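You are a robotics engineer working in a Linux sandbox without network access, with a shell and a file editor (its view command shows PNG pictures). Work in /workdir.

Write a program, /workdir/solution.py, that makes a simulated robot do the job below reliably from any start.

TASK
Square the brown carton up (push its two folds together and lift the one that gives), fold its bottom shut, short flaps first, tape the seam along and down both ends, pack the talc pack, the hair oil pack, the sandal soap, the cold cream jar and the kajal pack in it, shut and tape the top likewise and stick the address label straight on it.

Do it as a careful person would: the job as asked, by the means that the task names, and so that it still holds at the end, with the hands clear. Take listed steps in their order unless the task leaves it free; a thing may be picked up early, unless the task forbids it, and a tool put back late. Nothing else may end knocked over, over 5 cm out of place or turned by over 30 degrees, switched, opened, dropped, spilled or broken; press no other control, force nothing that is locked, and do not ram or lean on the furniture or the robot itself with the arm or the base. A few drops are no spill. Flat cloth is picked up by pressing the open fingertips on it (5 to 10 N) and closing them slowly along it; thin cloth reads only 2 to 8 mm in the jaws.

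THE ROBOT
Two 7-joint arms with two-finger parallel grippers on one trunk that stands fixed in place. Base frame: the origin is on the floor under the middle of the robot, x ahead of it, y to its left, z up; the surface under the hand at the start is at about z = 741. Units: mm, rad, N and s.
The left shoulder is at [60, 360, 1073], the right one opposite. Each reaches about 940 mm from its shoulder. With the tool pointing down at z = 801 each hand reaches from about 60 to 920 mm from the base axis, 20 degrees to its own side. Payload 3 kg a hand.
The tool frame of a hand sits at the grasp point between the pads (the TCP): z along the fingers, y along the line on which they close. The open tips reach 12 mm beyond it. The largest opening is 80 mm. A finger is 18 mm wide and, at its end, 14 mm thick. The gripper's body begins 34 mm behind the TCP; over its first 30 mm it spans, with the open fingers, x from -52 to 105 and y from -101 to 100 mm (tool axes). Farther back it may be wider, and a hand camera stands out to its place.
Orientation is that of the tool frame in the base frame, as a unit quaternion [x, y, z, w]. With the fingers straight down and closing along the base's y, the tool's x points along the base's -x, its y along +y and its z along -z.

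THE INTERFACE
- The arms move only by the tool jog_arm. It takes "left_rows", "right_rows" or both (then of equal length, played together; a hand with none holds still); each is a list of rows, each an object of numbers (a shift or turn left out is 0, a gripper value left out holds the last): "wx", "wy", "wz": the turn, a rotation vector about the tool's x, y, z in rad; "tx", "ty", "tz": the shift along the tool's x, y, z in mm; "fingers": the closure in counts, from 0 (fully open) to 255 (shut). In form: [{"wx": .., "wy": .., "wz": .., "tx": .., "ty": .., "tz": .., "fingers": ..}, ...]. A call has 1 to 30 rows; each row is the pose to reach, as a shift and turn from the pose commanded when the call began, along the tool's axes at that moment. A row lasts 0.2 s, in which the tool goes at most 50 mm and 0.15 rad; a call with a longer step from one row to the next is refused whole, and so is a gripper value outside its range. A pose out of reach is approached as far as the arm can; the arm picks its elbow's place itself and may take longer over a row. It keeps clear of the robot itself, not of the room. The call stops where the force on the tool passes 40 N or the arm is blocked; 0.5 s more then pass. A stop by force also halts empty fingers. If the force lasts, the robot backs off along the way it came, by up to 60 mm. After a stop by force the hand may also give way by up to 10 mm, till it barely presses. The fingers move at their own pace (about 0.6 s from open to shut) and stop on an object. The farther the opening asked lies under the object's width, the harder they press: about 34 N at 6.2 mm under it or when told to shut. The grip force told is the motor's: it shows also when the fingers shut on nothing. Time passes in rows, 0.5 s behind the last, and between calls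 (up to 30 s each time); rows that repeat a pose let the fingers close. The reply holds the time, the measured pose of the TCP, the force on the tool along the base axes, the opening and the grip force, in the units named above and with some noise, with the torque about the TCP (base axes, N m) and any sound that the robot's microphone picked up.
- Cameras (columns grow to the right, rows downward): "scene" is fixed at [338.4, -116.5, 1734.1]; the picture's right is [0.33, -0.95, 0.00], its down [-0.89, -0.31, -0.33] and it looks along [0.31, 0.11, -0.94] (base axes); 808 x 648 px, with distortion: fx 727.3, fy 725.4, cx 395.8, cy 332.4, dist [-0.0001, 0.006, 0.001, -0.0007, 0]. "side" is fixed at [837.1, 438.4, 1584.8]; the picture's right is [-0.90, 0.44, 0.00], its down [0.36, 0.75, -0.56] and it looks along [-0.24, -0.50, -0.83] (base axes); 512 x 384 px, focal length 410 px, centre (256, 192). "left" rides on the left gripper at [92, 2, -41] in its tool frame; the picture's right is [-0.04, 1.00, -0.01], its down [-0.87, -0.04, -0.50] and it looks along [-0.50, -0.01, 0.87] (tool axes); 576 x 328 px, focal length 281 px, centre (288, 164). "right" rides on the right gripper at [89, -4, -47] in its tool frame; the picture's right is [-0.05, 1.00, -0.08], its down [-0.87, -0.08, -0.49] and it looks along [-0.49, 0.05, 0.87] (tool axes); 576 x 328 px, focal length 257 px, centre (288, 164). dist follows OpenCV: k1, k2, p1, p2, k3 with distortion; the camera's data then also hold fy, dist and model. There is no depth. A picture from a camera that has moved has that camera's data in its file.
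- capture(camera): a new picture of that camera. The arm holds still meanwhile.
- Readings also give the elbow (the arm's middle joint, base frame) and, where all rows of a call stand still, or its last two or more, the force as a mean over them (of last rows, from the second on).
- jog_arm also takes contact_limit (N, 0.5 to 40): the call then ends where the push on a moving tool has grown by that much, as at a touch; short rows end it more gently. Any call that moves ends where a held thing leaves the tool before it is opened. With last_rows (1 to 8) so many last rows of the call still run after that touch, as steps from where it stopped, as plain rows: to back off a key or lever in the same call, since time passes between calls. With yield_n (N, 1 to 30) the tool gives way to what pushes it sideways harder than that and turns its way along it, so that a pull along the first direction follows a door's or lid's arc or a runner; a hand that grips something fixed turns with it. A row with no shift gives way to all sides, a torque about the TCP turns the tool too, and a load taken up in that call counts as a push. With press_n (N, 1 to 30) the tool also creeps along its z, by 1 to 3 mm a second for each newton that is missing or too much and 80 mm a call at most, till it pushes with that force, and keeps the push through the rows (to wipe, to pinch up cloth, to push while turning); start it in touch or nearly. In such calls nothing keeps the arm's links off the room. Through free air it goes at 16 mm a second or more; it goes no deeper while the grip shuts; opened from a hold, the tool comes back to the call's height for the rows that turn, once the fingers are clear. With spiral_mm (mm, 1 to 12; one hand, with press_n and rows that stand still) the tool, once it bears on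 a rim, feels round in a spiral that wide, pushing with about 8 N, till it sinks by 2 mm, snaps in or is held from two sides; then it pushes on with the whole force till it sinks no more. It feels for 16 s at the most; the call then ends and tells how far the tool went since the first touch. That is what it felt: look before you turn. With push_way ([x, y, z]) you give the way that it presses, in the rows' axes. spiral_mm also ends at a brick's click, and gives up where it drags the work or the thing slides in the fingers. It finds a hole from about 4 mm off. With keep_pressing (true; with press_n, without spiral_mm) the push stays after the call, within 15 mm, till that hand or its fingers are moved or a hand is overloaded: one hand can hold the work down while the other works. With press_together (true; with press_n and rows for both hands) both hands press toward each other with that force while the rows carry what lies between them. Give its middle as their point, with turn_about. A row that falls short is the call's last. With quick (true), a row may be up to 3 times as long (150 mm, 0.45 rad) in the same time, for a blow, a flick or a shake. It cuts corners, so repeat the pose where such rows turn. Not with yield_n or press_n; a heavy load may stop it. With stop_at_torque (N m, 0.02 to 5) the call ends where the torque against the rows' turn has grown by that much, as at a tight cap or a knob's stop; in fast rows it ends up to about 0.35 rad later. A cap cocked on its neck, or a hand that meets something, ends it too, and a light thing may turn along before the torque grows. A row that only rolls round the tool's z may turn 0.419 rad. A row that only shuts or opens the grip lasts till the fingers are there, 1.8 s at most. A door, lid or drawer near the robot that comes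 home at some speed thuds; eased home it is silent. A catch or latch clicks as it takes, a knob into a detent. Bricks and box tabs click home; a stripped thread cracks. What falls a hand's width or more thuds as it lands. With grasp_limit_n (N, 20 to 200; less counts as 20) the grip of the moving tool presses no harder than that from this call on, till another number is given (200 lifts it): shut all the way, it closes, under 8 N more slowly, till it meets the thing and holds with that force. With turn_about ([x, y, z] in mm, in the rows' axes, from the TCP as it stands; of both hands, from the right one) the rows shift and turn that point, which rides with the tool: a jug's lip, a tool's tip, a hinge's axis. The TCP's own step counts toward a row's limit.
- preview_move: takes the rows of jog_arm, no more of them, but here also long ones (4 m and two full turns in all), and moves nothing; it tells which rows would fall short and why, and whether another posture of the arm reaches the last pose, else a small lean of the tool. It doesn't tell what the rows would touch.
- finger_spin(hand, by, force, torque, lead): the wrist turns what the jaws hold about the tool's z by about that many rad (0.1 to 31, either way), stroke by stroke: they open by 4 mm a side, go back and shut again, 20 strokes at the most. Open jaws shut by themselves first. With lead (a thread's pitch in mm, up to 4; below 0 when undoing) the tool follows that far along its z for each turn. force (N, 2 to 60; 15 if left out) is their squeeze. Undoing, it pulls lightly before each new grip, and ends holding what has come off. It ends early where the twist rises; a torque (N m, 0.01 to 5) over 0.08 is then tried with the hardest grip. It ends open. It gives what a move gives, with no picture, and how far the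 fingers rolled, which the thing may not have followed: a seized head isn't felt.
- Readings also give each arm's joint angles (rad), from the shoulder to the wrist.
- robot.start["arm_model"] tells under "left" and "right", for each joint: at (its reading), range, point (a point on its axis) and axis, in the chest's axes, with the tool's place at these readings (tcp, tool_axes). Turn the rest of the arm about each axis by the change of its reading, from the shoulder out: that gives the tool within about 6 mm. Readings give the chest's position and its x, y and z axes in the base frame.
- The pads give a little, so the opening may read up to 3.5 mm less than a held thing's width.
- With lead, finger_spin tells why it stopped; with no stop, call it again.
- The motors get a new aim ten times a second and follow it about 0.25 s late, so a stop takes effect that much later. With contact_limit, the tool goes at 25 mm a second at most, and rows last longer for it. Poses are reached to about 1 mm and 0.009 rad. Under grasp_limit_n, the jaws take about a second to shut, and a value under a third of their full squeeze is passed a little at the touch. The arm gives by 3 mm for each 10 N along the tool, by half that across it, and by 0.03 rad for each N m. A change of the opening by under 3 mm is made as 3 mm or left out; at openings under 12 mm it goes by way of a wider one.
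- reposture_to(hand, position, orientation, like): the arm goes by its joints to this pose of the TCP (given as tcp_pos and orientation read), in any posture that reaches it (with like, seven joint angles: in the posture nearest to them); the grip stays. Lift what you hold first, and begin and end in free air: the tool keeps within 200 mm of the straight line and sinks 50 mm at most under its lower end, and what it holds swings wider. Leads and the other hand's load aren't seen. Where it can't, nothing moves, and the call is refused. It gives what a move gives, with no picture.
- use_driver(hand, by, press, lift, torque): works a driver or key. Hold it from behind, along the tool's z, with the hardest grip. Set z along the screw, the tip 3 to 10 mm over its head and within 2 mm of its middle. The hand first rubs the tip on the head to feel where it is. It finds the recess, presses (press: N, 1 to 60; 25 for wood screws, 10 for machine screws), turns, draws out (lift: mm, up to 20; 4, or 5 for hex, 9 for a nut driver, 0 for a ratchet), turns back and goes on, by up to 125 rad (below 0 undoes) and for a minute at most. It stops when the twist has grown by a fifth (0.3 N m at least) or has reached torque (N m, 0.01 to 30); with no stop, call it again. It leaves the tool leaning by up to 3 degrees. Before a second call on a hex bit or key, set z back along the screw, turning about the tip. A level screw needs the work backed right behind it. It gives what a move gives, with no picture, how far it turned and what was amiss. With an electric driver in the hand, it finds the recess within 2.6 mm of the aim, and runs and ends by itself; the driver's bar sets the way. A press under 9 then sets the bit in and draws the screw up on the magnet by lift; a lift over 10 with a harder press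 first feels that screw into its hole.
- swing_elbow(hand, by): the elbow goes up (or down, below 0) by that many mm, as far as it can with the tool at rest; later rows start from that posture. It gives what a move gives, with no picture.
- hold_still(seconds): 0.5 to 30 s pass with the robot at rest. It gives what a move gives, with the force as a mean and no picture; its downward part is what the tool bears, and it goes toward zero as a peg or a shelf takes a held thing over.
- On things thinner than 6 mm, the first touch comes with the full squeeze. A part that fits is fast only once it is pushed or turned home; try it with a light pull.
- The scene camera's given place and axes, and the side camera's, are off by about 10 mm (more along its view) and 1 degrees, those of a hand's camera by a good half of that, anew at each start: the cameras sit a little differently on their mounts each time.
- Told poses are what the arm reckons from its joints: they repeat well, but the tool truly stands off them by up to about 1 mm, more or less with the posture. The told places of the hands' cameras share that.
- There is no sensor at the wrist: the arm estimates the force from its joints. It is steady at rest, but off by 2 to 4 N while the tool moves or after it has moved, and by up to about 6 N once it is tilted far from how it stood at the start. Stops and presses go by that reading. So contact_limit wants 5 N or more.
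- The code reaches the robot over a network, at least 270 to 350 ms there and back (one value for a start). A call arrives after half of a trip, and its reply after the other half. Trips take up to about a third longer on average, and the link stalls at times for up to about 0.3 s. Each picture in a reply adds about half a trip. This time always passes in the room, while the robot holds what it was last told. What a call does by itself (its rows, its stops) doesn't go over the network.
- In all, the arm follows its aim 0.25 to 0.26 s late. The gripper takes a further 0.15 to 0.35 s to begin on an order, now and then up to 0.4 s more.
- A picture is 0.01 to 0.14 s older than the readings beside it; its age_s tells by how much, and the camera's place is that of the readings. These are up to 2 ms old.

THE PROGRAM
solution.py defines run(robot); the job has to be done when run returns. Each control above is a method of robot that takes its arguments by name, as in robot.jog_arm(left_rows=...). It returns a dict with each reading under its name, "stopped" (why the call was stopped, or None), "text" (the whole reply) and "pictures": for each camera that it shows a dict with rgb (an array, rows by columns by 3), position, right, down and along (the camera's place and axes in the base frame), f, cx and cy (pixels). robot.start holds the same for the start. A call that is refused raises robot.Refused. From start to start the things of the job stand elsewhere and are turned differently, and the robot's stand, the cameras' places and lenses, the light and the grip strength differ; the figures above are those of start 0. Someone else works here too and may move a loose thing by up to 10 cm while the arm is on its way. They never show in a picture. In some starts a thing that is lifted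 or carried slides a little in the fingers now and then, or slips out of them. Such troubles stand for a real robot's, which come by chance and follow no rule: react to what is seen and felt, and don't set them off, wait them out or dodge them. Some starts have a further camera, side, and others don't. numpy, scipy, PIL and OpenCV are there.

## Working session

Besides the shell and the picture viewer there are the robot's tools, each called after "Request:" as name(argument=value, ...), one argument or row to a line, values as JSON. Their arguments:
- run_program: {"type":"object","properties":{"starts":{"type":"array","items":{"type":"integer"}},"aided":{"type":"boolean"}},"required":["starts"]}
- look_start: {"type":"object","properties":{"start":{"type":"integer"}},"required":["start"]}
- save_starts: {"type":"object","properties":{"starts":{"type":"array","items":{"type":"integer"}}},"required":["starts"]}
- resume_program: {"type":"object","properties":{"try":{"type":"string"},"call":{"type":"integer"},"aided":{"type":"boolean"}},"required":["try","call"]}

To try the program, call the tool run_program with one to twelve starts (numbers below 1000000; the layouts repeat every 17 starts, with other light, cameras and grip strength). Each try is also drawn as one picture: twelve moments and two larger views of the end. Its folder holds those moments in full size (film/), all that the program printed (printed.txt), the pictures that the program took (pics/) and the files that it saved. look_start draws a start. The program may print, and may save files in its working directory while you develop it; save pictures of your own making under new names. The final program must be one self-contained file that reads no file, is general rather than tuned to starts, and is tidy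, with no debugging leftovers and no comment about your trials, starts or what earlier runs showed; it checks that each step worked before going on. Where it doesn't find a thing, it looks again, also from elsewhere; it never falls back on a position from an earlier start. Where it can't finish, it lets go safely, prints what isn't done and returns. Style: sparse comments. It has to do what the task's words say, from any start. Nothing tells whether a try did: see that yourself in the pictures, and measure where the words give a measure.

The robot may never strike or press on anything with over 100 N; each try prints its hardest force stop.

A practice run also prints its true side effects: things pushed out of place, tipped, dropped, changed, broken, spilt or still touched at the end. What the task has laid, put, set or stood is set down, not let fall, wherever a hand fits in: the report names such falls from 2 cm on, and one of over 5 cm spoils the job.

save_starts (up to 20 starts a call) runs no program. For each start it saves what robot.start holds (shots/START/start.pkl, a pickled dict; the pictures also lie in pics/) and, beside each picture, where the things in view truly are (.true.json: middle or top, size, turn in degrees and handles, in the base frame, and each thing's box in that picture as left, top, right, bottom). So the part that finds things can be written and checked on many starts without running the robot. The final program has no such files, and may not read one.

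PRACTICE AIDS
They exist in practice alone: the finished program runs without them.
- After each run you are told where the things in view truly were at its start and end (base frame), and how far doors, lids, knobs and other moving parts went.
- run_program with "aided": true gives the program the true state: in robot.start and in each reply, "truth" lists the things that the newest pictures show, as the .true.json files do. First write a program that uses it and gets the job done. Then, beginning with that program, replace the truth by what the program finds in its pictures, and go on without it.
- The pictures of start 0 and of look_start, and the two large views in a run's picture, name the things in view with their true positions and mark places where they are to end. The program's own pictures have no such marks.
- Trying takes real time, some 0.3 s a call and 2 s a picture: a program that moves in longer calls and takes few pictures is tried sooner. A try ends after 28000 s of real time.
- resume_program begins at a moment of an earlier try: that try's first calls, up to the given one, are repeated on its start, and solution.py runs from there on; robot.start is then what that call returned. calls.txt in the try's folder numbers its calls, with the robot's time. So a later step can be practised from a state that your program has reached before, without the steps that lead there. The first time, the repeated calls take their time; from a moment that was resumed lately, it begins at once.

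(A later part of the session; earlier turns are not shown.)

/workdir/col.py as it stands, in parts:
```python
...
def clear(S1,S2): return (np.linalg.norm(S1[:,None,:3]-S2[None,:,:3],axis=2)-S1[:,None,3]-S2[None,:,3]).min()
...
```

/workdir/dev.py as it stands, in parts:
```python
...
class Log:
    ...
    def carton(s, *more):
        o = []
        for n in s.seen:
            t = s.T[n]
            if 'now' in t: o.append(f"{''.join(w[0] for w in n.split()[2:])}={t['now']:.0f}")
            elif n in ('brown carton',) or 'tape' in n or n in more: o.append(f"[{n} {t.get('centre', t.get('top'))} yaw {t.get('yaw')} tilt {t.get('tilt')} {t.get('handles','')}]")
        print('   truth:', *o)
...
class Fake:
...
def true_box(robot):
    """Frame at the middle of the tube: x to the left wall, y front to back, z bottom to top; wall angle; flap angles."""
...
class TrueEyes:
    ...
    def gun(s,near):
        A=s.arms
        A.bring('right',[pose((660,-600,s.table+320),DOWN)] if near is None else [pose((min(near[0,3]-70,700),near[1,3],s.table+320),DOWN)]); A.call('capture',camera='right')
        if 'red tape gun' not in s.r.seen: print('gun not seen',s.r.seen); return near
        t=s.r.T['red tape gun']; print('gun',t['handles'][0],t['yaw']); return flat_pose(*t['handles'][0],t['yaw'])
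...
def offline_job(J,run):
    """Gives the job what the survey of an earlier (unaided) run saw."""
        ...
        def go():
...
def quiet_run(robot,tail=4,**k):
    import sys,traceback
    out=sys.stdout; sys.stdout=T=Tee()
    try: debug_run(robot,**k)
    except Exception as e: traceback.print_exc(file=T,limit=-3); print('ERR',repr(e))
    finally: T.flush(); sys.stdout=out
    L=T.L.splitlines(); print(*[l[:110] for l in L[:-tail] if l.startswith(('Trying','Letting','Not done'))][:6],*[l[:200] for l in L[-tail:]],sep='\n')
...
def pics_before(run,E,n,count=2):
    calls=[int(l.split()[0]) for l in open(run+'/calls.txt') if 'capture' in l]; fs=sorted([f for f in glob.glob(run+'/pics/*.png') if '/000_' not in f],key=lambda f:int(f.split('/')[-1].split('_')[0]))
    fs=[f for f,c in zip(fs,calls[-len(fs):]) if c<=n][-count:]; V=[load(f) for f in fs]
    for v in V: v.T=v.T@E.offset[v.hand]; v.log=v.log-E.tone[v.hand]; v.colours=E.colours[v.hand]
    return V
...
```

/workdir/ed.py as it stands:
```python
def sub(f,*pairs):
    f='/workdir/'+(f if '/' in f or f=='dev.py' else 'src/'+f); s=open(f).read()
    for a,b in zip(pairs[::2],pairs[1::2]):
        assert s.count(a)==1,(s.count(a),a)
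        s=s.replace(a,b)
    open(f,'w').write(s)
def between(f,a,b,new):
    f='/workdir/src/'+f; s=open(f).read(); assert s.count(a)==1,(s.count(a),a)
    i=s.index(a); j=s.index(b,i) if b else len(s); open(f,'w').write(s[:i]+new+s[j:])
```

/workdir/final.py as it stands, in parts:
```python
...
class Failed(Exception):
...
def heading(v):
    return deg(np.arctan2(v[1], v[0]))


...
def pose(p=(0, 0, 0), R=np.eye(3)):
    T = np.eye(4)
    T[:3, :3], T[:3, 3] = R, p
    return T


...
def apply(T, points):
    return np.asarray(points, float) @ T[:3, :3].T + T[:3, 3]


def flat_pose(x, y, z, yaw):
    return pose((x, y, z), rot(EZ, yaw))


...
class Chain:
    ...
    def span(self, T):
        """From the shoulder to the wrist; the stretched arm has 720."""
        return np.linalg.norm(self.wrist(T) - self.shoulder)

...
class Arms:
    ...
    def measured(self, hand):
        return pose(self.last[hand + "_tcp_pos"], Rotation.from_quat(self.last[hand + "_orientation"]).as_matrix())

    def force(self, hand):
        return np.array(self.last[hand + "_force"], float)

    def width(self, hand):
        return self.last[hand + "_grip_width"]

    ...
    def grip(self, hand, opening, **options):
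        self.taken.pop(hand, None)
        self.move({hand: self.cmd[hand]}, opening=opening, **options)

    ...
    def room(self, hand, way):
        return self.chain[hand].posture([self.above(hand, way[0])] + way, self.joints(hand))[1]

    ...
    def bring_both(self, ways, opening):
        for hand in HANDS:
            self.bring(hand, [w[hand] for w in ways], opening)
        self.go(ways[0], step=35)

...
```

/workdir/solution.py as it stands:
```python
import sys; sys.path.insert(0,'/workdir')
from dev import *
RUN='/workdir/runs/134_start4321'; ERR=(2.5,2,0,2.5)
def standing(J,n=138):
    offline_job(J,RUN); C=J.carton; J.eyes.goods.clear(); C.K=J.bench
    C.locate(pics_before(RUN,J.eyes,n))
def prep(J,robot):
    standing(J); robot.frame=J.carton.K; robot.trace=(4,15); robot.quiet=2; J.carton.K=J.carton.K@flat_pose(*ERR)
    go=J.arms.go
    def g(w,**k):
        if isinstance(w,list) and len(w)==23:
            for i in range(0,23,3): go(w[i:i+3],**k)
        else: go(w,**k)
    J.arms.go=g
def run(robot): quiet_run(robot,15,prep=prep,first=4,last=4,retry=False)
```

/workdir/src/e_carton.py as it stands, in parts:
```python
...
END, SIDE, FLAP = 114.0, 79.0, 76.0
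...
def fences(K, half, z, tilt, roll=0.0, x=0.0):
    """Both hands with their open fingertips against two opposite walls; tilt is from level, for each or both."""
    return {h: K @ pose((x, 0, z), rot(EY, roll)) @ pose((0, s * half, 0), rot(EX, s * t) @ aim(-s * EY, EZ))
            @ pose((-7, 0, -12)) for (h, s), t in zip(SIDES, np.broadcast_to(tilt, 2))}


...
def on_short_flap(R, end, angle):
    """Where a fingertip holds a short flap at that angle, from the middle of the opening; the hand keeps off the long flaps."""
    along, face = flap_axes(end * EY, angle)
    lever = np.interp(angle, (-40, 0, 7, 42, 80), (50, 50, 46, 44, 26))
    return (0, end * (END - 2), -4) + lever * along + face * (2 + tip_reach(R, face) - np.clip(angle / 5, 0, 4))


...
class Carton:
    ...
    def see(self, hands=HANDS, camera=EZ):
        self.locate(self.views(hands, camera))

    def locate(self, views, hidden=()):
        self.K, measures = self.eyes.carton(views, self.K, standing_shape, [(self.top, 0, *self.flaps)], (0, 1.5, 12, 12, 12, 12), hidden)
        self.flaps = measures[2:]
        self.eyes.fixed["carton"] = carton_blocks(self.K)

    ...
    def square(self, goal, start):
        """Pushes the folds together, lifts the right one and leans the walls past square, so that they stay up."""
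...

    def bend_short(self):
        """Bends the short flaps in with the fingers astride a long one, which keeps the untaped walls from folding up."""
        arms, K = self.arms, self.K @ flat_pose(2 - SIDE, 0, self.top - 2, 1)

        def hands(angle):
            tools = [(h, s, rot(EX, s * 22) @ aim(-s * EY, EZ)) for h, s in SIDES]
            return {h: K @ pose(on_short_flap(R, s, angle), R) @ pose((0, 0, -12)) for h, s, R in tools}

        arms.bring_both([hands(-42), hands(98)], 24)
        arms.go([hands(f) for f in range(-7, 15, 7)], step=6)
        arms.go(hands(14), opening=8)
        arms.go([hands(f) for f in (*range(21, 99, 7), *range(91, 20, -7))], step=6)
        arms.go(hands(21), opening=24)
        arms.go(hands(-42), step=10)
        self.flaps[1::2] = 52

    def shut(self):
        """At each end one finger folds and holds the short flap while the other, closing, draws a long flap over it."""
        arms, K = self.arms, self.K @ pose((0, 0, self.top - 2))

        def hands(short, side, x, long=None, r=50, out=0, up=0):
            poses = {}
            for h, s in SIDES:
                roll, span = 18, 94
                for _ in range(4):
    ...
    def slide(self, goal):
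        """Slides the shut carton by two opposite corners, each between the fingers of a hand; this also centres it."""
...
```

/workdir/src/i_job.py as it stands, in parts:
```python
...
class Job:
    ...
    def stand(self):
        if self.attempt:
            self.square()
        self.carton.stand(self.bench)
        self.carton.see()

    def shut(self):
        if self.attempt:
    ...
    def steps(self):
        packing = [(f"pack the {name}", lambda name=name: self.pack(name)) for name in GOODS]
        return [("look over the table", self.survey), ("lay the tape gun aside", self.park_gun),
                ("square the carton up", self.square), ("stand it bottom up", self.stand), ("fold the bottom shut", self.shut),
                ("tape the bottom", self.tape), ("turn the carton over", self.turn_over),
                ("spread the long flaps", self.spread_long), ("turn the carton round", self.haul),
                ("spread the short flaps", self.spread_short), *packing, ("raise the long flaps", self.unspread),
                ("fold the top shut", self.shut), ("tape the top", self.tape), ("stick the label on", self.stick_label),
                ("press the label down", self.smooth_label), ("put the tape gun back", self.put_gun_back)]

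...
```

```bash
cd /workdir && python - <<'E'
from ed import *
sub('src/e_carton.py','self.K @ flat_pose(2 - SIDE, 0, self.top - 2, 1)','self.K @ pose((2 - SIDE, 0, self.top - 2))')
E
cat > exp/s4321.py <<'E'
import sys; sys.path.insert(0,'/workdir')
from dev import *
RUN='/workdir/runs/134_start4321'
def standing(J,n=138):
    offline_job(J,RUN); C=J.carton; J.eyes.goods.clear(); C.K=J.bench
    C.locate(pics_before(RUN,J.eyes,n))
def prep(J,robot):
    standing(J); C=J.carton; robot.frame=C.K; robot.trace=(17,21); robot.quiet=2; C.K=C.K@flat_pose(-2,-2,0,-1)
    shut=C.shut
    def s(): C.K=C.K@flat_pose(0,0,0,-2); shut()
    C.shut=s
def run(robot): quiet_run(robot,9,prep=prep,first=4,last=4,retry=False)
E
cp exp/s4321.py solution.py; cat runs/134_start576/printed.txt | cut -c1-150; cat src/a_kin.py; cat exp/plansim2.py
```

```text
Trying to square the carton up: the left hand is stopped short of the hair oil pack.
Trying to pack the talc pack: the right hand can't reach [696. -24. 891.].
Trying to pack the talc pack: the right hand can't reach [696. -24. 891.].
Trying to pack the talc pack: the right hand can't reach [696. -24. 891.].
Trying to pack the talc pack: the right hand can't reach [696. -24. 891.].
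Not done: pack the talc pack; pack the hair oil pack; pack the sandal soap; pack the cold cream jar; pack the kajal pack; raise the long flaps; fold t


class Chain:
    """One arm's joints, to foresee what it can reach."""

    def __init__(self, model, chest):
        self.zero = np.array(model["at"])
        self.low, self.high = np.array(model["range"]).T
        self.points = apply(chest, model["point"])
        self.axes = np.array([chest[:3, :3] @ unit(a) for a in model["axis"]])
        self.skew = np.array([np.cross(np.eye(3), a) for a in self.axes])
        self.skew2 = self.skew @ self.skew
        self.tool = chest @ pose(model["tcp"], Rotation.from_matrix(np.array(model["tool_axes"]).T).as_matrix())
        self.shoulder = self.points[0]
        self.low[3] = max(self.low[3], 0.55)
        self.wary = np.array([0.1, 0.1, 0.1, 0, 0.1, 0.1, 0.2])

    def forward(self, q):
        d = (q - self.zero)[:, None, None]
        turns = np.eye(3) + np.sin(d) * self.skew + (1 - np.cos(d)) * self.skew2
        R, p = np.eye(3), np.zeros(3)
        points, axes = np.empty((7, 3)), np.empty((7, 3))
        for i in range(7):
            points[i], axes[i] = R @ self.points[i] + p, R @ self.axes[i]
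            R = R @ turns[i]
            p = points[i] - R @ self.points[i]
        return pose(p, R) @ self.tool, points, axes

    def wrist(self, T):
        back = T[:3, 3] - 207 * T[:3, 2]
        toward = self.shoulder - back
        return back + 88 * unit(toward - toward @ T[:3, 2] * T[:3, 2])

    def span(self, T):
        """From the shoulder to the wrist; the stretched arm has 720."""
        return np.linalg.norm(self.wrist(T) - self.shoulder)

    def solve(self, goal, q, steps=25):
        """Joint angles near q for that pose, and by how many mm they miss it."""
        q = q.copy()
        for k in range(steps + 1):
            T, points, axes = self.forward(q)
            error = np.r_[(goal[:3, 3] - T[:3, 3]) / 300, cv2.Rodrigues(goal[:3, :3] @ T[:3, :3].T)[0][:, 0]]
            miss = 300 * np.linalg.norm(error)
            if k == steps or (miss < 0.5 and k >= 2):
                return q, miss
            J = np.vstack([np.cross(axes, T[:3, 3] - points).T / 300, axes.T])
            ease = 0.3 * (np.maximum(self.low + 0.5 - q, 0) - np.maximum(q - self.high + 0.5, 0)) * (k < steps - 8)
            for _ in range(2):
                back = J.T @ np.linalg.inv(J @ J.T + 0.002 * np.eye(6))
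                dq = back @ error + ease - back @ (J @ ease)
                ended = ((q <= self.low) & (dq < 0)) | ((q >= self.high) & (dq > 0))
                if not ended.any():
                    break
                J[:, ended] = 0
            q = np.clip(q + dq / max(1.0, np.abs(dq).max() / 0.3), self.low, self.high)

    def follow(self, q, poses):
        """The posture at the end of the way, and the least room on it; below 0 if the way fails."""
        room, here = 9.0, self.forward(q)[0]
        for goal in poses:
            d, a = gap(here, goal)
            n = int(max(d / 80, a / 0.3)) + 1
            for i in range(n):
                q, miss = self.solve(blend(here, goal, (i + 1) / n), q)
                if miss > 1.5:
                    return q, -miss
                elbow = self.forward(q)[1][3] - self.shoulder
                room = min(room, max(0, (np.minimum(q - self.low, self.high - q) - self.wary).min()), (elbow[2] + 90) / 300,
                           0.15 + abs(q[5]) / 2)
            here = goal
        return q, room

    def posture(self, poses, near):
        """A posture at the first pose, with the elbow up, from which the others are best followed; and its room."""
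        toward = rad(heading(poses[0][:3, 3] - 200 * poses[0][:3, 2] - self.shoulder))
        side = np.sign(self.shoulder[1])
        seeds = [near] + [np.array([toward + side * swing, 0.5, -side * swing, 1.7, q5, 0.9, q7])
                          for swing in (0.0, 0.7) for q5 in (-1.3, 0.0, 1.3) for q7 in (-2.4, 0.8)]
        best = (-np.inf, near, -9.0)
        for seed in seeds:
            q, miss = self.solve(poses[0], seed, 50)
            if miss < 1.0:
                room = self.follow(q, poses)[1]
                score = min(room, 0.5) - 0.02 * np.abs(q - near).sum()
                if score > best[0]:
                    best = (score, q, room)
        return best[1:]
"""The planner on real surveys, with noise in what it sees and does. usage: runs-glob seeds mover?"""
import sys; sys.path.insert(0,'/workdir')
from dev import *
class Sim(Goods):
    def put(s,name,T,mm,dg): r=s.rng; s.loose[name]=Block(T@flat_pose(*r.normal(0,mm,2),0,r.normal(0,dg)*(name!=JAR)),s.loose[name].size)
    def trouble(s,name):
        if name!=s.target: return False
        s.target=None; t=s.loose[name]
        for _ in range(200):
            b=Block(shifted(t.T,s.rng.uniform(50,100)*rot(EZ,s.rng.uniform(0,360))[:,0]),t.size)
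            if s.eyes.on_table(b.footprint()) and clearance(b.footprint(),s.plan.others(name))>10 and b.footprint()[:,0].max()<960:
                s.loose[name]=b; s.log.append(f"M:{name.split()[-2]}>{b.T[0,3]:.0f},{b.T[1,3]:.0f}"); return True
    def shift(s,name,hand,hold,down,spot):
        if not s.trouble(name): s.log.append(f"S{hand[0]}:{name.split()[-2]}>{spot[0,3]:.0f},{spot[1,3]:.0f}"); s.put(name,spot,1,1)
    def draw(s,name,hand,hold,o,spot):
        if not s.trouble(name): s.log.append(f"D{hand[0]}:{name.split()[-2]}>{spot[0,3]:.0f},{spot[1,3]:.0f}"); s.put(name,spot,4,3)
    def pack(s,n,*a):
        for k in range(10):
            if s.plan.packing_hold(n,s.loose[n].T) is None: s.ease(n,[])
            elif not s.trouble(n): s.loose.pop(n); s.log.append('ok'); return
        raise Failed('LOOP '+n)
    def widen(s,K): pass
for run in sorted(glob.glob('/workdir/runs/'+sys.argv[1])):
  for seed in eval(sys.argv[2]):
    t0=time.time(); i=int(run.split('start')[1]); J=Job(Fake(i%17)); offline_job(J,run); E=J.eyes; C=J.carton
    P=J.goods=Sim(J.arms,E); P.log=[]; P.rng=rng=np.random.default_rng([i,seed]); P.target=GOODS[(i+seed)%5] if seed>=10 else None
    for n in GOODS: P.put(n,E.goods[n].T,1,.7)
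    J.arms.rest=lambda h:None
    def drag(G):
        if not close(C.K,G,14,.08): C.K=G@flat_pose(*rng.uniform(-8,8,2),0,rng.uniform(-3,3)); E.fixed['carton']=[Block(C.K,(252,374,14))]
        P.log.append('|')
    def haul(aside=0): C.K=J.bench@flat_pose(rng.normal(0,6),rng.normal(-aside,6),0,rng.normal(0,4)); E.fixed['carton']=carton_blocks(C.K); P.log+=['HAUL']*bool(aside)
    C.drag=drag; J.haul=haul
    try:
        J.fetch_flat(); haul()
        for n in GOODS: J.pack(n)
    except Failed as e: P.log.append('FAIL '+str(e))
    moves=sum(l[0] in 'SD' for l in P.log)
    if len(sys.argv)>3 or moves>9 or P.log[-1]!='ok': print(i,i%17,seed,*P.log,f'{time.time()-t0:.0f}s',*[f"{b.T[:2,3].round()}{heading(b.T[:,0]):.0f}" for b in list(P.loose.values())[:1]],flush=True)
    else: print(i,moves,f'{time.time()-t0:.0f}s',end='; ',flush=True)
```

Request:
resume_program(
  try="134_start4321",
  call=138,
  aided=true,
)

```text
start 4321: the program ran to its end; ended at 426 s after 37 calls; force stops 1, the hardest at 46 N; side effects: parcel left bottom is still touched; picture: runs/138_start4321/film.png
truly, at the start (base frame, mm): brown carton middle [694.0, -178.0, 748.0], turned -99.0 degrees; talc pack middle [885.0, -43.0, 761.0], turned 102.0 degrees; brown carton inside top [652.0, -172.0, 825.0], turned -99.0 degrees; hair oil pack middle [642.0, 95.0, 764.0], turned -75.0 degrees; sandal soap middle [745.0, 52.0, 760.0], turned 32.0 degrees; cold cream jar middle [572.0, 109.0, 763.0], turned -142.0 degrees; kajal pack middle [554.0, -25.0, 756.0], turned -102.0 degrees; address label middle [851.0, 180.0, 822.0], turned -93.0 degrees; brown carton back bottom flap middle [586.0, -313.0, 757.0], turned to 0.0 degrees (shut 90.0, open 0.0);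 brown carton right bottom flap middle [584.0, -348.0, 751.0], turned to -0.0 degrees (shut 90.0, open 0.0); brown carton back wall middle [671.0, -326.0, 757.0], turned to 178.0 degrees (shut 90.0, open 0.0); brown carton right wall middle [665.0, -361.0, 751.0], turned to 2.0 degrees (shut 90.0, open 0.0); brown carton front bottom flap middle [609.0, -165.0, 748.0], turned to 0.0 degrees (shut 90.0, open 0.0); brown carton left bottom flap middle [618.0, -131.0, 755.0], turned to 0.0 degrees (shut 90.0, open 0.0); brown carton back top flap middle [756.0, -340.0, 757.0], turned to 0.0 degrees (shut 90.0, open 0.0); brown carton right top flap middle [747.0, -374.0, 751.0], turned to -0.0 degrees (shut 90.0, open 0.0)
truly, at the end (base frame, mm): brown carton middle [674.0, -295.0, 871.0], turned -92.0 degrees; talc pack middle [558.0, 199.0, 761.0], turned 0.0 degrees; brown carton inside top [751.0, -298.0, 913.0], turned -92.0 degrees; hair oil pack middle [642.0, 95.0, 764.0], turned -75.0 degrees; sandal soap middle [745.0, 52.0, 760.0], turned 32.0 degrees; cold cream jar middle [572.0, 109.0, 763.0], turned -142.0 degrees; kajal pack middle [559.0, -1.0, 756.0], turned -155.0 degrees; address label middle [851.0, 180.0, 822.0], turned -93.0 degrees; brown carton front bottom flap middle [674.0, -295.0, 957.0], turned to -0.2 degrees (shut 90.0, open 0.0); brown carton right bottom flap middle [750.0, -380.0, 933.0], turned to 62.4 degrees (shut 90.0, open 0.0); brown carton left bottom flap middle [755.0, -195.0, 953.0], turned to 8.1 degrees (shut 90.0, open 0.0); brown carton right wall middle [747.0, -414.0, 871.0], turned to 86.5 degrees (shut 90.0, open 0.0); brown carton left wall middle [755.0, -190.0, 871.0], turned to 86.5 degrees (shut 90.0, open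 0.0); brown carton back bottom flap middle [828.0, -309.0, 957.0], turned to -1.4 degrees (shut 90.0, open 0.0); brown carton right top flap middle [747.0, -414.0, 788.0], turned to -0.0 degrees (shut 90.0, open 0.0); brown carton back wall middle [827.0, -309.0, 871.0], turned to 93.5 degrees (shut 90.0, open 0.0)
truly, parts that move: brown carton back bottom flap turns from 90 (shut) to 0 (open) degrees: 0 at the start, -3.8 to 0 on the way, -1.4 at the end; brown carton right bottom flap turns from 90 (shut) to 0 (open) degrees: -0 at the start, -0 to 106.3 on the way, 62.4 at the end; brown carton back wall turns from 90 (shut) to 0 (open) degrees: 178 at the start, 90.8 to 178 on the way, 93.5 at the end; brown carton right wall turns from 90 (shut) to 0 (open) degrees: 2 at the start, 2 to 91.3 on the way, 86.5 at the end; brown carton front bottom flap turns from 90 (shut) to 0 (open) degrees: 0 at the start, -4.1 to 2.8 on the way, -0.2 at the end; brown carton left bottom flap turns from 90 (shut) to 0 (open) degrees: 0 at the start, 0 to 20.4 on the way, 8.1 at the end; brown carton back top flap turns from 90 (shut) to 0 (open) degrees: 0 at the start, 0 to 0.7 on the way, 0.7 at the end; brown carton right top flap turns from 90 (shut) to 0 (open) degrees: -0 at the start, -0 to -0 on the way, -0 at the end
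    def s(): C.K=C.K@flat_pose(0,0,0,-2); shut()
                                          ~~~~^^
  File "/workdir/src/e_carton.py", line 214, in shut
    arms.go([straddle(68, 60 * cos(g) + 17) for g in angles], opening=[min(80, 158 - 120 * sin(g)) for g in angles], step=5)
    ~~~~~~~^^^^^^^^^^^^^^^^^^^^^^^^^^^^^^^^^^^^^^^^^^^^^^^^^^^^^^^^^^^^^^^^^^^^^^^^^^^^^^^^^^^^^^^^^^^^^^^^^^^^^^^^^^^^^^^^^
  File "/workdir/src/b_arms.py", line 119, in go
    raise Failed("a move was stopped: " + why)
dev.Failed: a move was stopped: stopped in row 15 (left hand): the force on the tool passed its limit at 46 N (the readings are from after the stop); the commanded pose is now the measured one
ERR Failed('a move was stopped: stopped in row 15 (left hand): the force on the tool passed its limit at 46 N (the readings are from after the stop); the commanded pose is now the measured one')
```

```bash
cd /workdir; head -12 runs/138_start4321/log.txt | cut -c1-200
```

```text
   [0] see carton 659 -281 8 [174   0   1   0  -1   0] q82 e(0.4 -1.0 -0.8) a89 
== 4 fold the bottom shut [0] 313s real 0
   [14] see carton 664 -307 9 [174  -3   0   3  -1  52] q87 e(0.5 -0.6 -0.5) a86 bb-2 lb3 rb43
[17] L -46.9 145.2 236.6 F -1.0 1.8 1.9 | R -47.3 -196.4 236.2 F -4.3 -0.7 -1.2 | a=86 1.3 -25.4 124.5 yaw92 xz0 zz-90 bb-2 lb3 rb43 
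[18] L -43.5 75.6 190.1 F -0.0 12.9 4.8 | R -45.7 -127.2 194.7 F -3.1 -10.8 12.2 | a=87 5.3 -50.7 124.5 yaw90 xz-0 zz-90 lb11 
[19] L -10.8 79.1 190.9 F 2.1 21.3 1.3 | R -16.1 -130.4 199.6 F -7.0 -18.0 17.0 | a=87 46.4 -43.8 124.2 yaw98 xz0 zz-90 fb2 ft-5 lb9 
[20] L -30.8 77.5 200.5 F -0.9 20.1 4.5 | R -33.9 -130.3 206.8 F -2.8 -17.5 13.0 | a=87 51.8 -44.7 124.2 yaw96 xz-0 zz-90 fb-4 ft-7 lb10 
[21] L -38.5 118.7 210.7 F -0.8 1.1 2.2 | R -37.9 -169.5 211.4 F -4.3 -1.0 -0.7 | a=87 48.5 -87.4 124.5 yaw94 xz0 zz-90 lb3 rb75 
   !! job:70 lution:10 carton:214 arms:119
Traceback (most recent call last):
  File "solution.py", line 10, in s
    def s(): C.K=C.K@flat_pose(0,0,0,-2); shut()
```

```bash
cd /workdir && cat > exp/s4321b.py <<'E'
import sys; sys.path.insert(0,'/workdir')
from dev import *
RUN='/workdir/runs/134_start4321'
def prep(J,robot):
    offline_job(J,RUN); C=J.carton; J.eyes.goods.clear(); C.K=J.bench; C.locate(pics_before(RUN,J.eyes,138))
    K0=C.K; robot.quiet=2; C.K=C.K@flat_pose(-2,-2,0,-1); A=J.arms; go=A.go
    def tell():
        B,a,_=true_box(robot); B=inv(K0)@B; f=lambda v:' '.join(f'{x:.1f}' for x in v)
        print(*[f"{f(apply(inv(K0),A.measured(h)[:3,3]))} F {f(K0[:3,:3].T@A.force(h))} w{A.width(h):.1f}|" for h in HANDS],f'a{a:.1f}',f(B[:2,3]),f'{heading(B[:,0])-90:.1f}',*[f"{w[0]}{robot.T[f'brown carton {w} bottom flap']['now']:.1f}" for w in ('front','back','left','right')])
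    def g(w,**k):
        for p in (w if isinstance(w,list) else [w])[:7]: go(p,**k); tell()
        if len(w)>7: raise SystemError
    A.go=g
def run(robot): quiet_run(robot,0+1,prep=prep,first=4,last=4,retry=False)
E
cp exp/s4321b.py solution.py
```

```text
(no output)
```

Request:
resume_program(
  try="134_start4321",
  call=138,
  aided=true,
)

```text
start 4321: the program ran to its end; ended at 334 s after 15 calls; force stops 0; side effects: parcel left bottom is still touched; parcel right bottom is still touched; picture: runs/139_start4321/film.png
truly, at the start (base frame, mm): brown carton middle [694.0, -178.0, 748.0], turned -99.0 degrees; talc pack middle [885.0, -43.0, 761.0], turned 102.0 degrees; brown carton inside top [652.0, -172.0, 825.0], turned -99.0 degrees; hair oil pack middle [642.0, 95.0, 764.0], turned -75.0 degrees; sandal soap middle [745.0, 52.0, 760.0], turned 32.0 degrees; cold cream jar middle [572.0, 109.0, 763.0], turned -142.0 degrees; kajal pack middle [554.0, -25.0, 756.0], turned -102.0 degrees; address label middle [851.0, 180.0, 822.0], turned -93.0 degrees; brown carton back bottom flap middle [586.0, -313.0, 757.0], turned to 0.0 degrees (shut 90.0, open 0.0); brown carton right bottom flap middle [584.0, -348.0, 751.0], turned to -0.0 degrees (shut 90.0, open 0.0); brown carton back wall middle [671.0, -326.0, 757.0], turned to 178.0 degrees (shut 90.0, open 0.0); brown carton right wall middle [665.0, -361.0, 751.0], turned to 2.0 degrees (shut 90.0, open 0.0); brown carton front bottom flap middle [609.0, -165.0, 748.0], turned to 0.0 degrees (shut 90.0, open 0.0); brown carton left bottom flap middle [618.0, -131.0, 755.0], turned to 0.0 degrees (shut 90.0, open 0.0); brown carton back top flap middle [756.0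, -340.0, 757.0], turned to 0.0 degrees (shut 90.0, open 0.0); brown carton right top flap middle [747.0, -374.0, 751.0], turned to -0.0 degrees (shut 90.0, open 0.0)
truly, at the end (base frame, mm): brown carton middle [581.0, -292.0, 871.0], turned -82.0 degrees; talc pack middle [558.0, 199.0, 761.0], turned 0.0 degrees; brown carton inside top [657.0, -282.0, 913.0], turned -82.0 degrees; hair oil pack middle [642.0, 95.0, 764.0], turned -75.0 degrees; sandal soap middle [745.0, 52.0, 760.0], turned 32.0 degrees; cold cream jar middle [572.0, 109.0, 763.0], turned -142.0 degrees; kajal pack middle [559.0, -1.0, 756.0], turned -155.0 degrees; address label middle [851.0, 180.0, 822.0], turned -93.0 degrees; brown carton left bottom flap middle [645.0, -209.0, 933.0], turned to 61.3 degrees (shut 90.0, open 0.0); brown carton right bottom flap middle [670.0, -363.0, 930.0], turned to 66.6 degrees (shut 90.0, open 0.0); brown carton front bottom flap middle [580.0, -293.0, 957.0], turned to -1.7 degrees (shut 90.0, open 0.0); brown carton left wall middle [643.0, -176.0, 871.0], turned to 86.3 degrees (shut 90.0, open 0.0); brown carton right wall middle [672.0, -398.0, 871.0], turned to 86.3 degrees (shut 90.0, open 0.0); brown carton right top flap middle [672.0, -398.0, 788.0], turned to -0.0 degrees (shut 90.0, open 0.0); brown carton left top flap middle [643.0, -176.0, 788.0], turned to 0.0 degrees (shut 90.0, open 0.0); brown carton back bottom flap middle [736.0, -281.0, 957.0], turned to -2.5 degrees (shut 90.0, open 0.0)
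truly, parts that move: brown carton back bottom flap turns from 90 (shut) to 0 (open) degrees: 0 at the start, -2.6 to 0 on the way, -2.5 at the end; brown carton right bottom flap turns from 90 (shut) to 0 (open) degrees: -0 at the start, -0 to 66.6 on the way, 66.6 at the end; brown carton back wall turns from 90 (shut) to 0 (open) degrees: 178 at the start, 90.8 to 178 on the way, 93.7 at the end; brown carton right wall turns from 90 (shut) to 0 (open) degrees: 2 at the start, 2 to 89.2 on the way, 86.3 at the end; brown carton front bottom flap turns from 90 (shut) to 0 (open) degrees: 0 at the start, -1.8 to 0.2 on the way, -1.7 at the end; brown carton left bottom flap turns from 90 (shut) to 0 (open) degrees: 0 at the start, 0 to 61.3 on the way, 61.3 at the end; brown carton back top flap turns from 90 (shut) to 0 (open) degrees: 0 at the start, 0 to 0.6 on the way, 0.6 at the end; brown carton right top flap turns from 90 (shut) to 0 (open) degrees: -0 at the start, -0 to -0 on the way, -0 at the end
ERR SystemError()
```

```bash
cd /workdir && grep "|" runs/139_start4321/log.txt | cut -c1-170
```

```text
-76.5 163.2 204.2 F -0.5 3.6 2.4 w23.4| -81.4 -164.6 202.5 F -4.2 -1.5 -2.4 w24.7| a89.2 -0.4 1.0 0.7 f0.2 b0.0 l0.0 r-0.0
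-76.6 134.8 222.3 F -1.3 3.0 0.5 w23.4| -80.1 -136.2 221.2 F -5.3 -1.9 -3.2 w24.7| a89.2 -0.4 1.0 0.7 f0.2 b0.0 l0.0 r-0.0
-76.9 127.8 222.3 F -1.6 3.3 1.0 w23.4| -80.7 -128.9 221.5 F -6.0 -2.4 -4.0 w24.7| a87.4 0.3 -2.3 1.3 f0.2 b0.0 l0.4 r0.2
-76.6 120.8 219.4 F -0.6 5.2 2.0 w23.4| -80.2 -121.3 218.1 F -4.7 -4.4 -3.4 w24.7| a86.6 0.3 -2.9 1.8 f0.2 b0.0 l7.6 r7.8
-77.0 112.8 218.0 F -0.6 7.5 2.6 w23.4| -80.6 -115.3 216.9 F -4.7 -5.6 -2.8 w24.7| a86.2 0.4 -3.4 1.7 f0.2 b0.0 l15.7 r14.2
-77.1 113.1 217.5 F -0.3 6.7 2.7 w7.0| -80.1 -115.0 217.2 F -4.2 -4.5 -3.6 w7.3| a84.8 -1.9 -6.6 0.5 f0.2 b0.0 l15.7 r14.8
-76.5 106.7 216.1 F -0.3 9.2 4.8 w7.3| -79.7 -108.3 214.8 F -5.3 -6.6 -0.8 w7.3| a85.0 -1.4 -6.7 0.3 f-0.1 b0.0 l22.3 r22.7
-76.4 102.8 214.0 F 0.5 8.8 6.2 w7.3| -79.7 -104.8 213.1 F -4.4 -8.3 -0.4 w7.3| a85.0 -1.4 -6.7 0.3 f0.0 b0.0 l29.1 r29.0
-77.0 99.4 211.9 F 0.4 9.4 6.6 w7.3| -79.5 -100.7 210.8 F -4.0 -7.3 1.4 w7.3| a85.1 -1.6 -6.6 0.2 f-0.4 b-0.5 l35.2 r36.6
-76.9 95.9 209.5 F -0.6 10.3 7.5 w7.3| -79.1 -97.3 207.8 F -4.4 -5.6 4.0 w7.0| a85.3 -1.5 -6.7 0.2 f-0.9 b-1.2 l41.4 r44.5
-77.1 92.8 206.6 F 0.1 4.8 10.4 w7.3| -79.1 -94.3 204.1 F -3.5 -2.1 7.4 w7.3| a85.5 -1.6 -6.5 0.1 f-1.3 b-1.8 l48.0 r52.1
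-77.9 92.6 201.4 F 0.3 3.4 11.2 w7.3| -79.1 -92.8 199.6 F -4.2 0.1 8.8 w7.3| a85.8 -1.8 -6.4 -0.0 f-1.8 b-2.5 l54.7 r59.8
-78.2 92.6 197.3 F -0.2 4.2 11.0 w7.0| -79.1 -93.3 195.4 F -3.6 1.5 8.8 w7.3| a86.3 -1.7 -5.4 0.1 f-1.7 b-2.6 l61.2 r66.5
```

```bash
cd /workdir && python - <<'E'
from ed import *
between('e_carton.py','    def bend_short(self):','    def shut(self):','''    def bend_short(self, end):
        """Bends a short flap in. The fingers go astride a long one and the other hand backs the carton, so that it stays square."""
        arms, hand, R = self.arms, HANDS[end < 0], rot(EX, end * 22) @ aim(-end * EY, EZ)

        def pusher(angle):
            tip = on_short_flap(R, end, angle) + (end * (2 - SIDE), 0, self.top - 2)
            return {hand: self.K @ pose(tip, R) @ pose((0, 0, -12))}

        def hands(angle, out):
            return {**fences(self.K, END + out, self.top - 22, 12, x=-21 * end), **pusher(angle)}

        arms.bring_both([hands(-42, 30), hands(98, 0)], 80)
        arms.grip(hand, 24)
        arms.go([hands(f, 0) for f in range(-7, 15, 7)], step=6)
        arms.grip(hand, 8)
        arms.go([pusher(f) for f in (*range(21, 99, 7), *range(91, 20, -7))], step=6)
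        arms.grip(hand, 24)
        arms.go(hands(-42, 30), step=10)
        self.flaps[2 - end] = 50

''')
sub('src/i_job.py',
'''        if self.attempt:
            self.slide(self.bench)
        if max(abs(self.carton.flaps)) < 10:
            self.carton.bend_short()
            self.carton.see()
        self.gun.laid = 0''',
'''        if self.attempt:
            self.slide(self.bench)
        self.gun.laid = 0''',
'''    def shut(self):''',
'''    def bend_short(self):
        if self.attempt:
            self.slide(self.bench)
        for end in (1, -1):
            if self.carton.flaps[2 - end] < 30:
                self.carton.bend_short(end)
                self.carton.see()
        if min(self.carton.flaps[1::2]) < 30:
            raise Failed("the short flaps don't stay bent")

    def shut(self):''',
'''("stand it bottom up", self.stand), ("fold the bottom shut", self.shut),
''','''("stand it bottom up", self.stand),
                ("bend the short bottom flaps", self.bend_short), ("fold the bottom shut", self.shut),
''')
E
grep -n "def shut" -B3 src/e_carton.py
cat > exp/s4321.py <<'E'
import sys; sys.path.insert(0,'/workdir')
from dev import *
RUN='/workdir/runs/134_start4321'; ERR=(-2,-2,0,-1.5)
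def prep(J,robot):
    offline_job(J,RUN); C=J.carton; J.eyes.goods.clear(); C.K=J.bench; C.locate(pics_before(RUN,J.eyes,138))
    K0=C.K; robot.quiet=2; A=J.arms; go=A.go; on=[0]
    def tell():
        B,a,_=true_box(robot); B=inv(K0)@B; f=lambda v:' '.join(f'{x:.1f}' for x in v)
        print(*[f"F {f(K0[:3,:3].T@A.force(h))}|" for h in HANDS],f'a{a:.1f}',f(B[:3,3]),f'{heading(B[:,0])-90:.1f}',*[f"{w[0]}{robot.T[f'brown carton {w} bottom flap']['now']:.0f}" for w in ('front','back','left','right')])
    def g(w,**k):
        if isinstance(w,list) and len(w)==23: go(w[:12],**k); tell(); go(w[12:],**k)
        else:
            go(w,**k)
            if isinstance(w,list) and len(w) in (4,17): tell()
    A.go=g
    def wrong(f):
        def s(*a): C.K=C.K@flat_pose(*ERR); f(*a)
        return s
    C.shut,C.bend_short=wrong(C.shut),wrong(C.bend_short)
def run(robot): quiet_run(robot,12,prep=prep,first=4,last=5,retry=False)
E
cp exp/s4321.py solution.py
```

```text
181-        arms.go(hands(-42, 30), step=10)
182-        self.flaps[2 - end] = 50
183-
184:    def shut(self):
```

Request:
resume_program(
  try="134_start4321",
  call=138,
  aided=true,
)

```text
start 4321: the program ran to its end; ended at 344 s after 16 calls; force stops 0; side effects: none; picture: runs/140_start4321/film.png
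truly, at the start (base frame, mm): brown carton middle [694.0, -178.0, 748.0], turned -99.0 degrees; talc pack middle [885.0, -43.0, 761.0], turned 102.0 degrees; brown carton inside top [652.0, -172.0, 825.0], turned -99.0 degrees; hair oil pack middle [642.0, 95.0, 764.0], turned -75.0 degrees; sandal soap middle [745.0, 52.0, 760.0], turned 32.0 degrees; cold cream jar middle [572.0, 109.0, 763.0], turned -142.0 degrees; kajal pack middle [554.0, -25.0, 756.0], turned -102.0 degrees; address label middle [851.0, 180.0, 822.0], turned -93.0 degrees; brown carton back bottom flap middle [586.0, -313.0, 757.0], turned to 0.0 degrees (shut 90.0, open 0.0); brown carton right bottom flap middle [584.0, -348.0, 751.0], turned to -0.0 degrees (shut 90.0, open 0.0); brown carton back wall middle [671.0, -326.0, 757.0], turned to 178.0 degrees (shut 90.0, open 0.0); brown carton right wall middle [665.0, -361.0, 751.0], turned to 2.0 degrees (shut 90.0, open 0.0); brown carton front bottom flap middle [609.0, -165.0, 748.0], turned to 0.0 degrees (shut 90.0, open 0.0); brown carton left bottom flap middle [618.0, -131.0, 755.0], turned to 0.0 degrees (shut 90.0, open 0.0); brown carton back top flap middle [756.0, -340.0, 757.0], turned to 0.0 degrees (shut 90.0, open 0.0); brown carton right top flap middle [747.0, -374.0, 751.0], turned to -0.0 degrees (shut 90.0, open 0.0)
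truly, at the end (base frame, mm): brown carton middle [531.0, -315.0, 871.0], turned -51.0 degrees; talc pack middle [558.0, 199.0, 761.0], turned 0.0 degrees; brown carton inside top [590.0, -267.0, 913.0], turned -51.0 degrees; hair oil pack middle [642.0, 95.0, 764.0], turned -75.0 degrees; sandal soap middle [745.0, 52.0, 760.0], turned 32.0 degrees; cold cream jar middle [572.0, 109.0, 763.0], turned -142.0 degrees; kajal pack middle [559.0, -1.0, 756.0], turned -155.0 degrees; address label middle [851.0, 180.0, 822.0], turned -93.0 degrees; brown carton right bottom flap middle [676.0, -394.0, 953.0], turned to -0.0 degrees (shut 90.0, open 0.0); brown carton back bottom flap middle [683.0, -297.0, 957.0], turned to 0.0 degrees (shut 90.0, open 0.0); brown carton left bottom flap middle [538.0, -219.0, 953.0], turned to 1.5 degrees (shut 90.0, open 0.0); brown carton right wall middle [676.0, -394.0, 871.0], turned to 57.1 degrees (shut 90.0, open 0.0); brown carton front bottom flap middle [531.0, -315.0, 957.0], turned to 0.2 degrees (shut 90.0, open 0.0); brown carton left wall middle [538.0, -218.0, 871.0], turned to 57.1 degrees (shut 90.0, open 0.0); brown carton back wall middle [683.0, -297.0, 871.0], turned to 122.9 degrees (shut 90.0, open 0.0); brown carton right top flap middle [676.0, -394.0, 788.0], turned to -0.0 degrees (shut 90.0, open 0.0)
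truly, parts that move: brown carton back bottom flap turns from 90 (shut) to 0 (open) degrees: 0 at the start, 0 to 0 on the way, 0 at the end; brown carton right bottom flap turns from 90 (shut) to 0 (open) degrees: -0 at the start, -0 to -0 on the way, -0 at the end; brown carton back wall turns from 90 (shut) to 0 (open) degrees: 178 at the start, 90.8 to 178 on the way, 122.9 at the end; brown carton right wall turns from 90 (shut) to 0 (open) degrees: 2 at the start, 2 to 89.2 on the way, 57.1 at the end; brown carton front bottom flap turns from 90 (shut) to 0 (open) degrees: 0 at the start, 0 to 0.2 on the way, 0.2 at the end; brown carton left bottom flap turns from 90 (shut) to 0 (open) degrees: 0 at the start, 0 to 2.8 on the way, 1.5 at the end; brown carton back top flap turns from 90 (shut) to 0 (open) degrees: 0 at the start, 0 to 0.6 on the way, 0.6 at the end; brown carton right top flap turns from 90 (shut) to 0 (open) degrees: -0 at the start, -0 to -0 on the way, -0 at the end
   [16] see carton 584 -276 39 [174  -1  11  23  10  -9] q42 e(1.3 38.0 0.8) a57 lb2
   !! job:69 carton:84 carton:87 eyes:279 v:235 eyes:147
Traceback (most recent call last):
  File "/workdir/src/h_eyes.py", line 279, in carton
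    return self.accept("carton", fits, 0.5)
           ~~~~~~~~~~~^^^^^^^^^^^^^^^^^^^^^
  File "/workdir/dev.py", line 235, in accept
    return acc(w,fits,least)
  File "/workdir/src/h_eyes.py", line 147, in accept
    raise Unseen(f"the {what} isn't seen")
dev.Unseen: the carton isn't seen
ERR Unseen("the carton isn't seen")
```

```bash
cd /workdir && head -7 runs/140_start4321/log.txt | cut -c1-170
```

```text
   [0] see carton 659 -281 8 [174   0   1   0  -1   0] q82 e(0.4 -1.0 -0.8) a89 
== 4 bend the short bottom flaps [0] 313s real 0
F 0.2 3.1 1.5| F -4.4 -1.2 -3.0| a69.0 -34.4 -8.3 124.5 19.3 f0 b0 l3 r-0
F 0.2 2.7 2.0| F -4.3 -1.1 -3.1| a57.1 -54.4 -17.8 124.5 31.2 f0 b0 l2 r-0
   [16] see carton 584 -276 39 [174  -1  11  23  10  -9] q42 e(1.3 38.0 0.8) a57 lb2
   !! job:69 carton:84 carton:87 eyes:279 v:235 eyes:147
Traceback (most recent call last):
```

```bash
cd /workdir && python - <<'E'
from ed import *
sub('src/e_carton.py',
'''        """Bends a short flap in. The fingers go astride a long one and the other hand backs the carton, so that it stays square."""
        arms, hand, R = self.arms, HANDS[end < 0], rot(EX, end * 22) @ aim(-end * EY, EZ)

        def pusher(angle):
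''','''        """Bends a short flap in while the other hand backs the carton. The untaped walls fold up under the least push,
        so the fingertips bear flat, where they grip, until they are astride a long flap."""
        arms, hand = self.arms, HANDS[end < 0]

        def pusher(angle):
            R = rot(EX, end * np.clip(angle, 6, 22)) @ aim(-end * EY, EZ)
''',
'END + out, self.top - 22, 12, x=-21 * end)','END - 1 + out, self.top - 22, 8, x=-21 * end)')
E
sed -n '180,187p' dev.py | cut -c1-250; python - <<'E'
import sys; sys.path.insert(0,'/workdir')
from dev import *
J=Job(Fake(3)); A=J.arms
for W in ((660,-280,746),(680,-280,730),(660,-200,750),(690,-290,735)):
    A.high=W[2]+315; C=J.carton; C.K=flat_pose(*W,8)
    for end in (1,-1):
        def bb(ways,o): print(W,end,[round(A.room(h,[w[h] for w in ways]),2) for h in HANDS],[round(max(A.chain[h].span(w[h]) for w in ways)) for h in HANDS]); raise KeyError
        A.bring_both=bb
        try: C.bend_short(end)
        except KeyError: pass
E
```

```text
def rooms(make, hands=HANDS, Ws=((635,-280,748),(680,-280,730)), w=8):
    A=Arms(Fake(0)); o=[]
    for h in hands:
        for W in Ws:
            way=make(flat_pose(*W,w)); way=[x[h] if isinstance(x,dict) else x for x in way]
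            q,r=A.chain[h].posture([A.above(h,way[0])]+way,A.joints(h)); o.append(f'{h[0]}{r:.2f}(q7 {q[6]:.1f})')
    return ' '.join(o)

(660, -280, 746) 1 [np.float64(0.5), np.float64(0.7)] [551, 630]
(660, -280, 746) -1 [np.float64(0.63), np.float64(0.26)] [602, 708]
(680, -280, 730) 1 [np.float64(0.5), np.float64(0.6)] [568, 650]
(680, -280, 730) -1 [np.float64(0.63), np.float64(-7.74)] [622, 728]
(660, -200, 750) 1 [np.float64(0.5), np.float64(0.79)] [500, 596]
(660, -200, 750) -1 [np.float64(0.69), np.float64(0.52)] [562, 679]
(690, -290, 735) 1 [np.float64(0.52), np.float64(0.56)] [581, 662]
(690, -290, 735) -1 [np.float64(0.62), -9.0] [634, 741]
```

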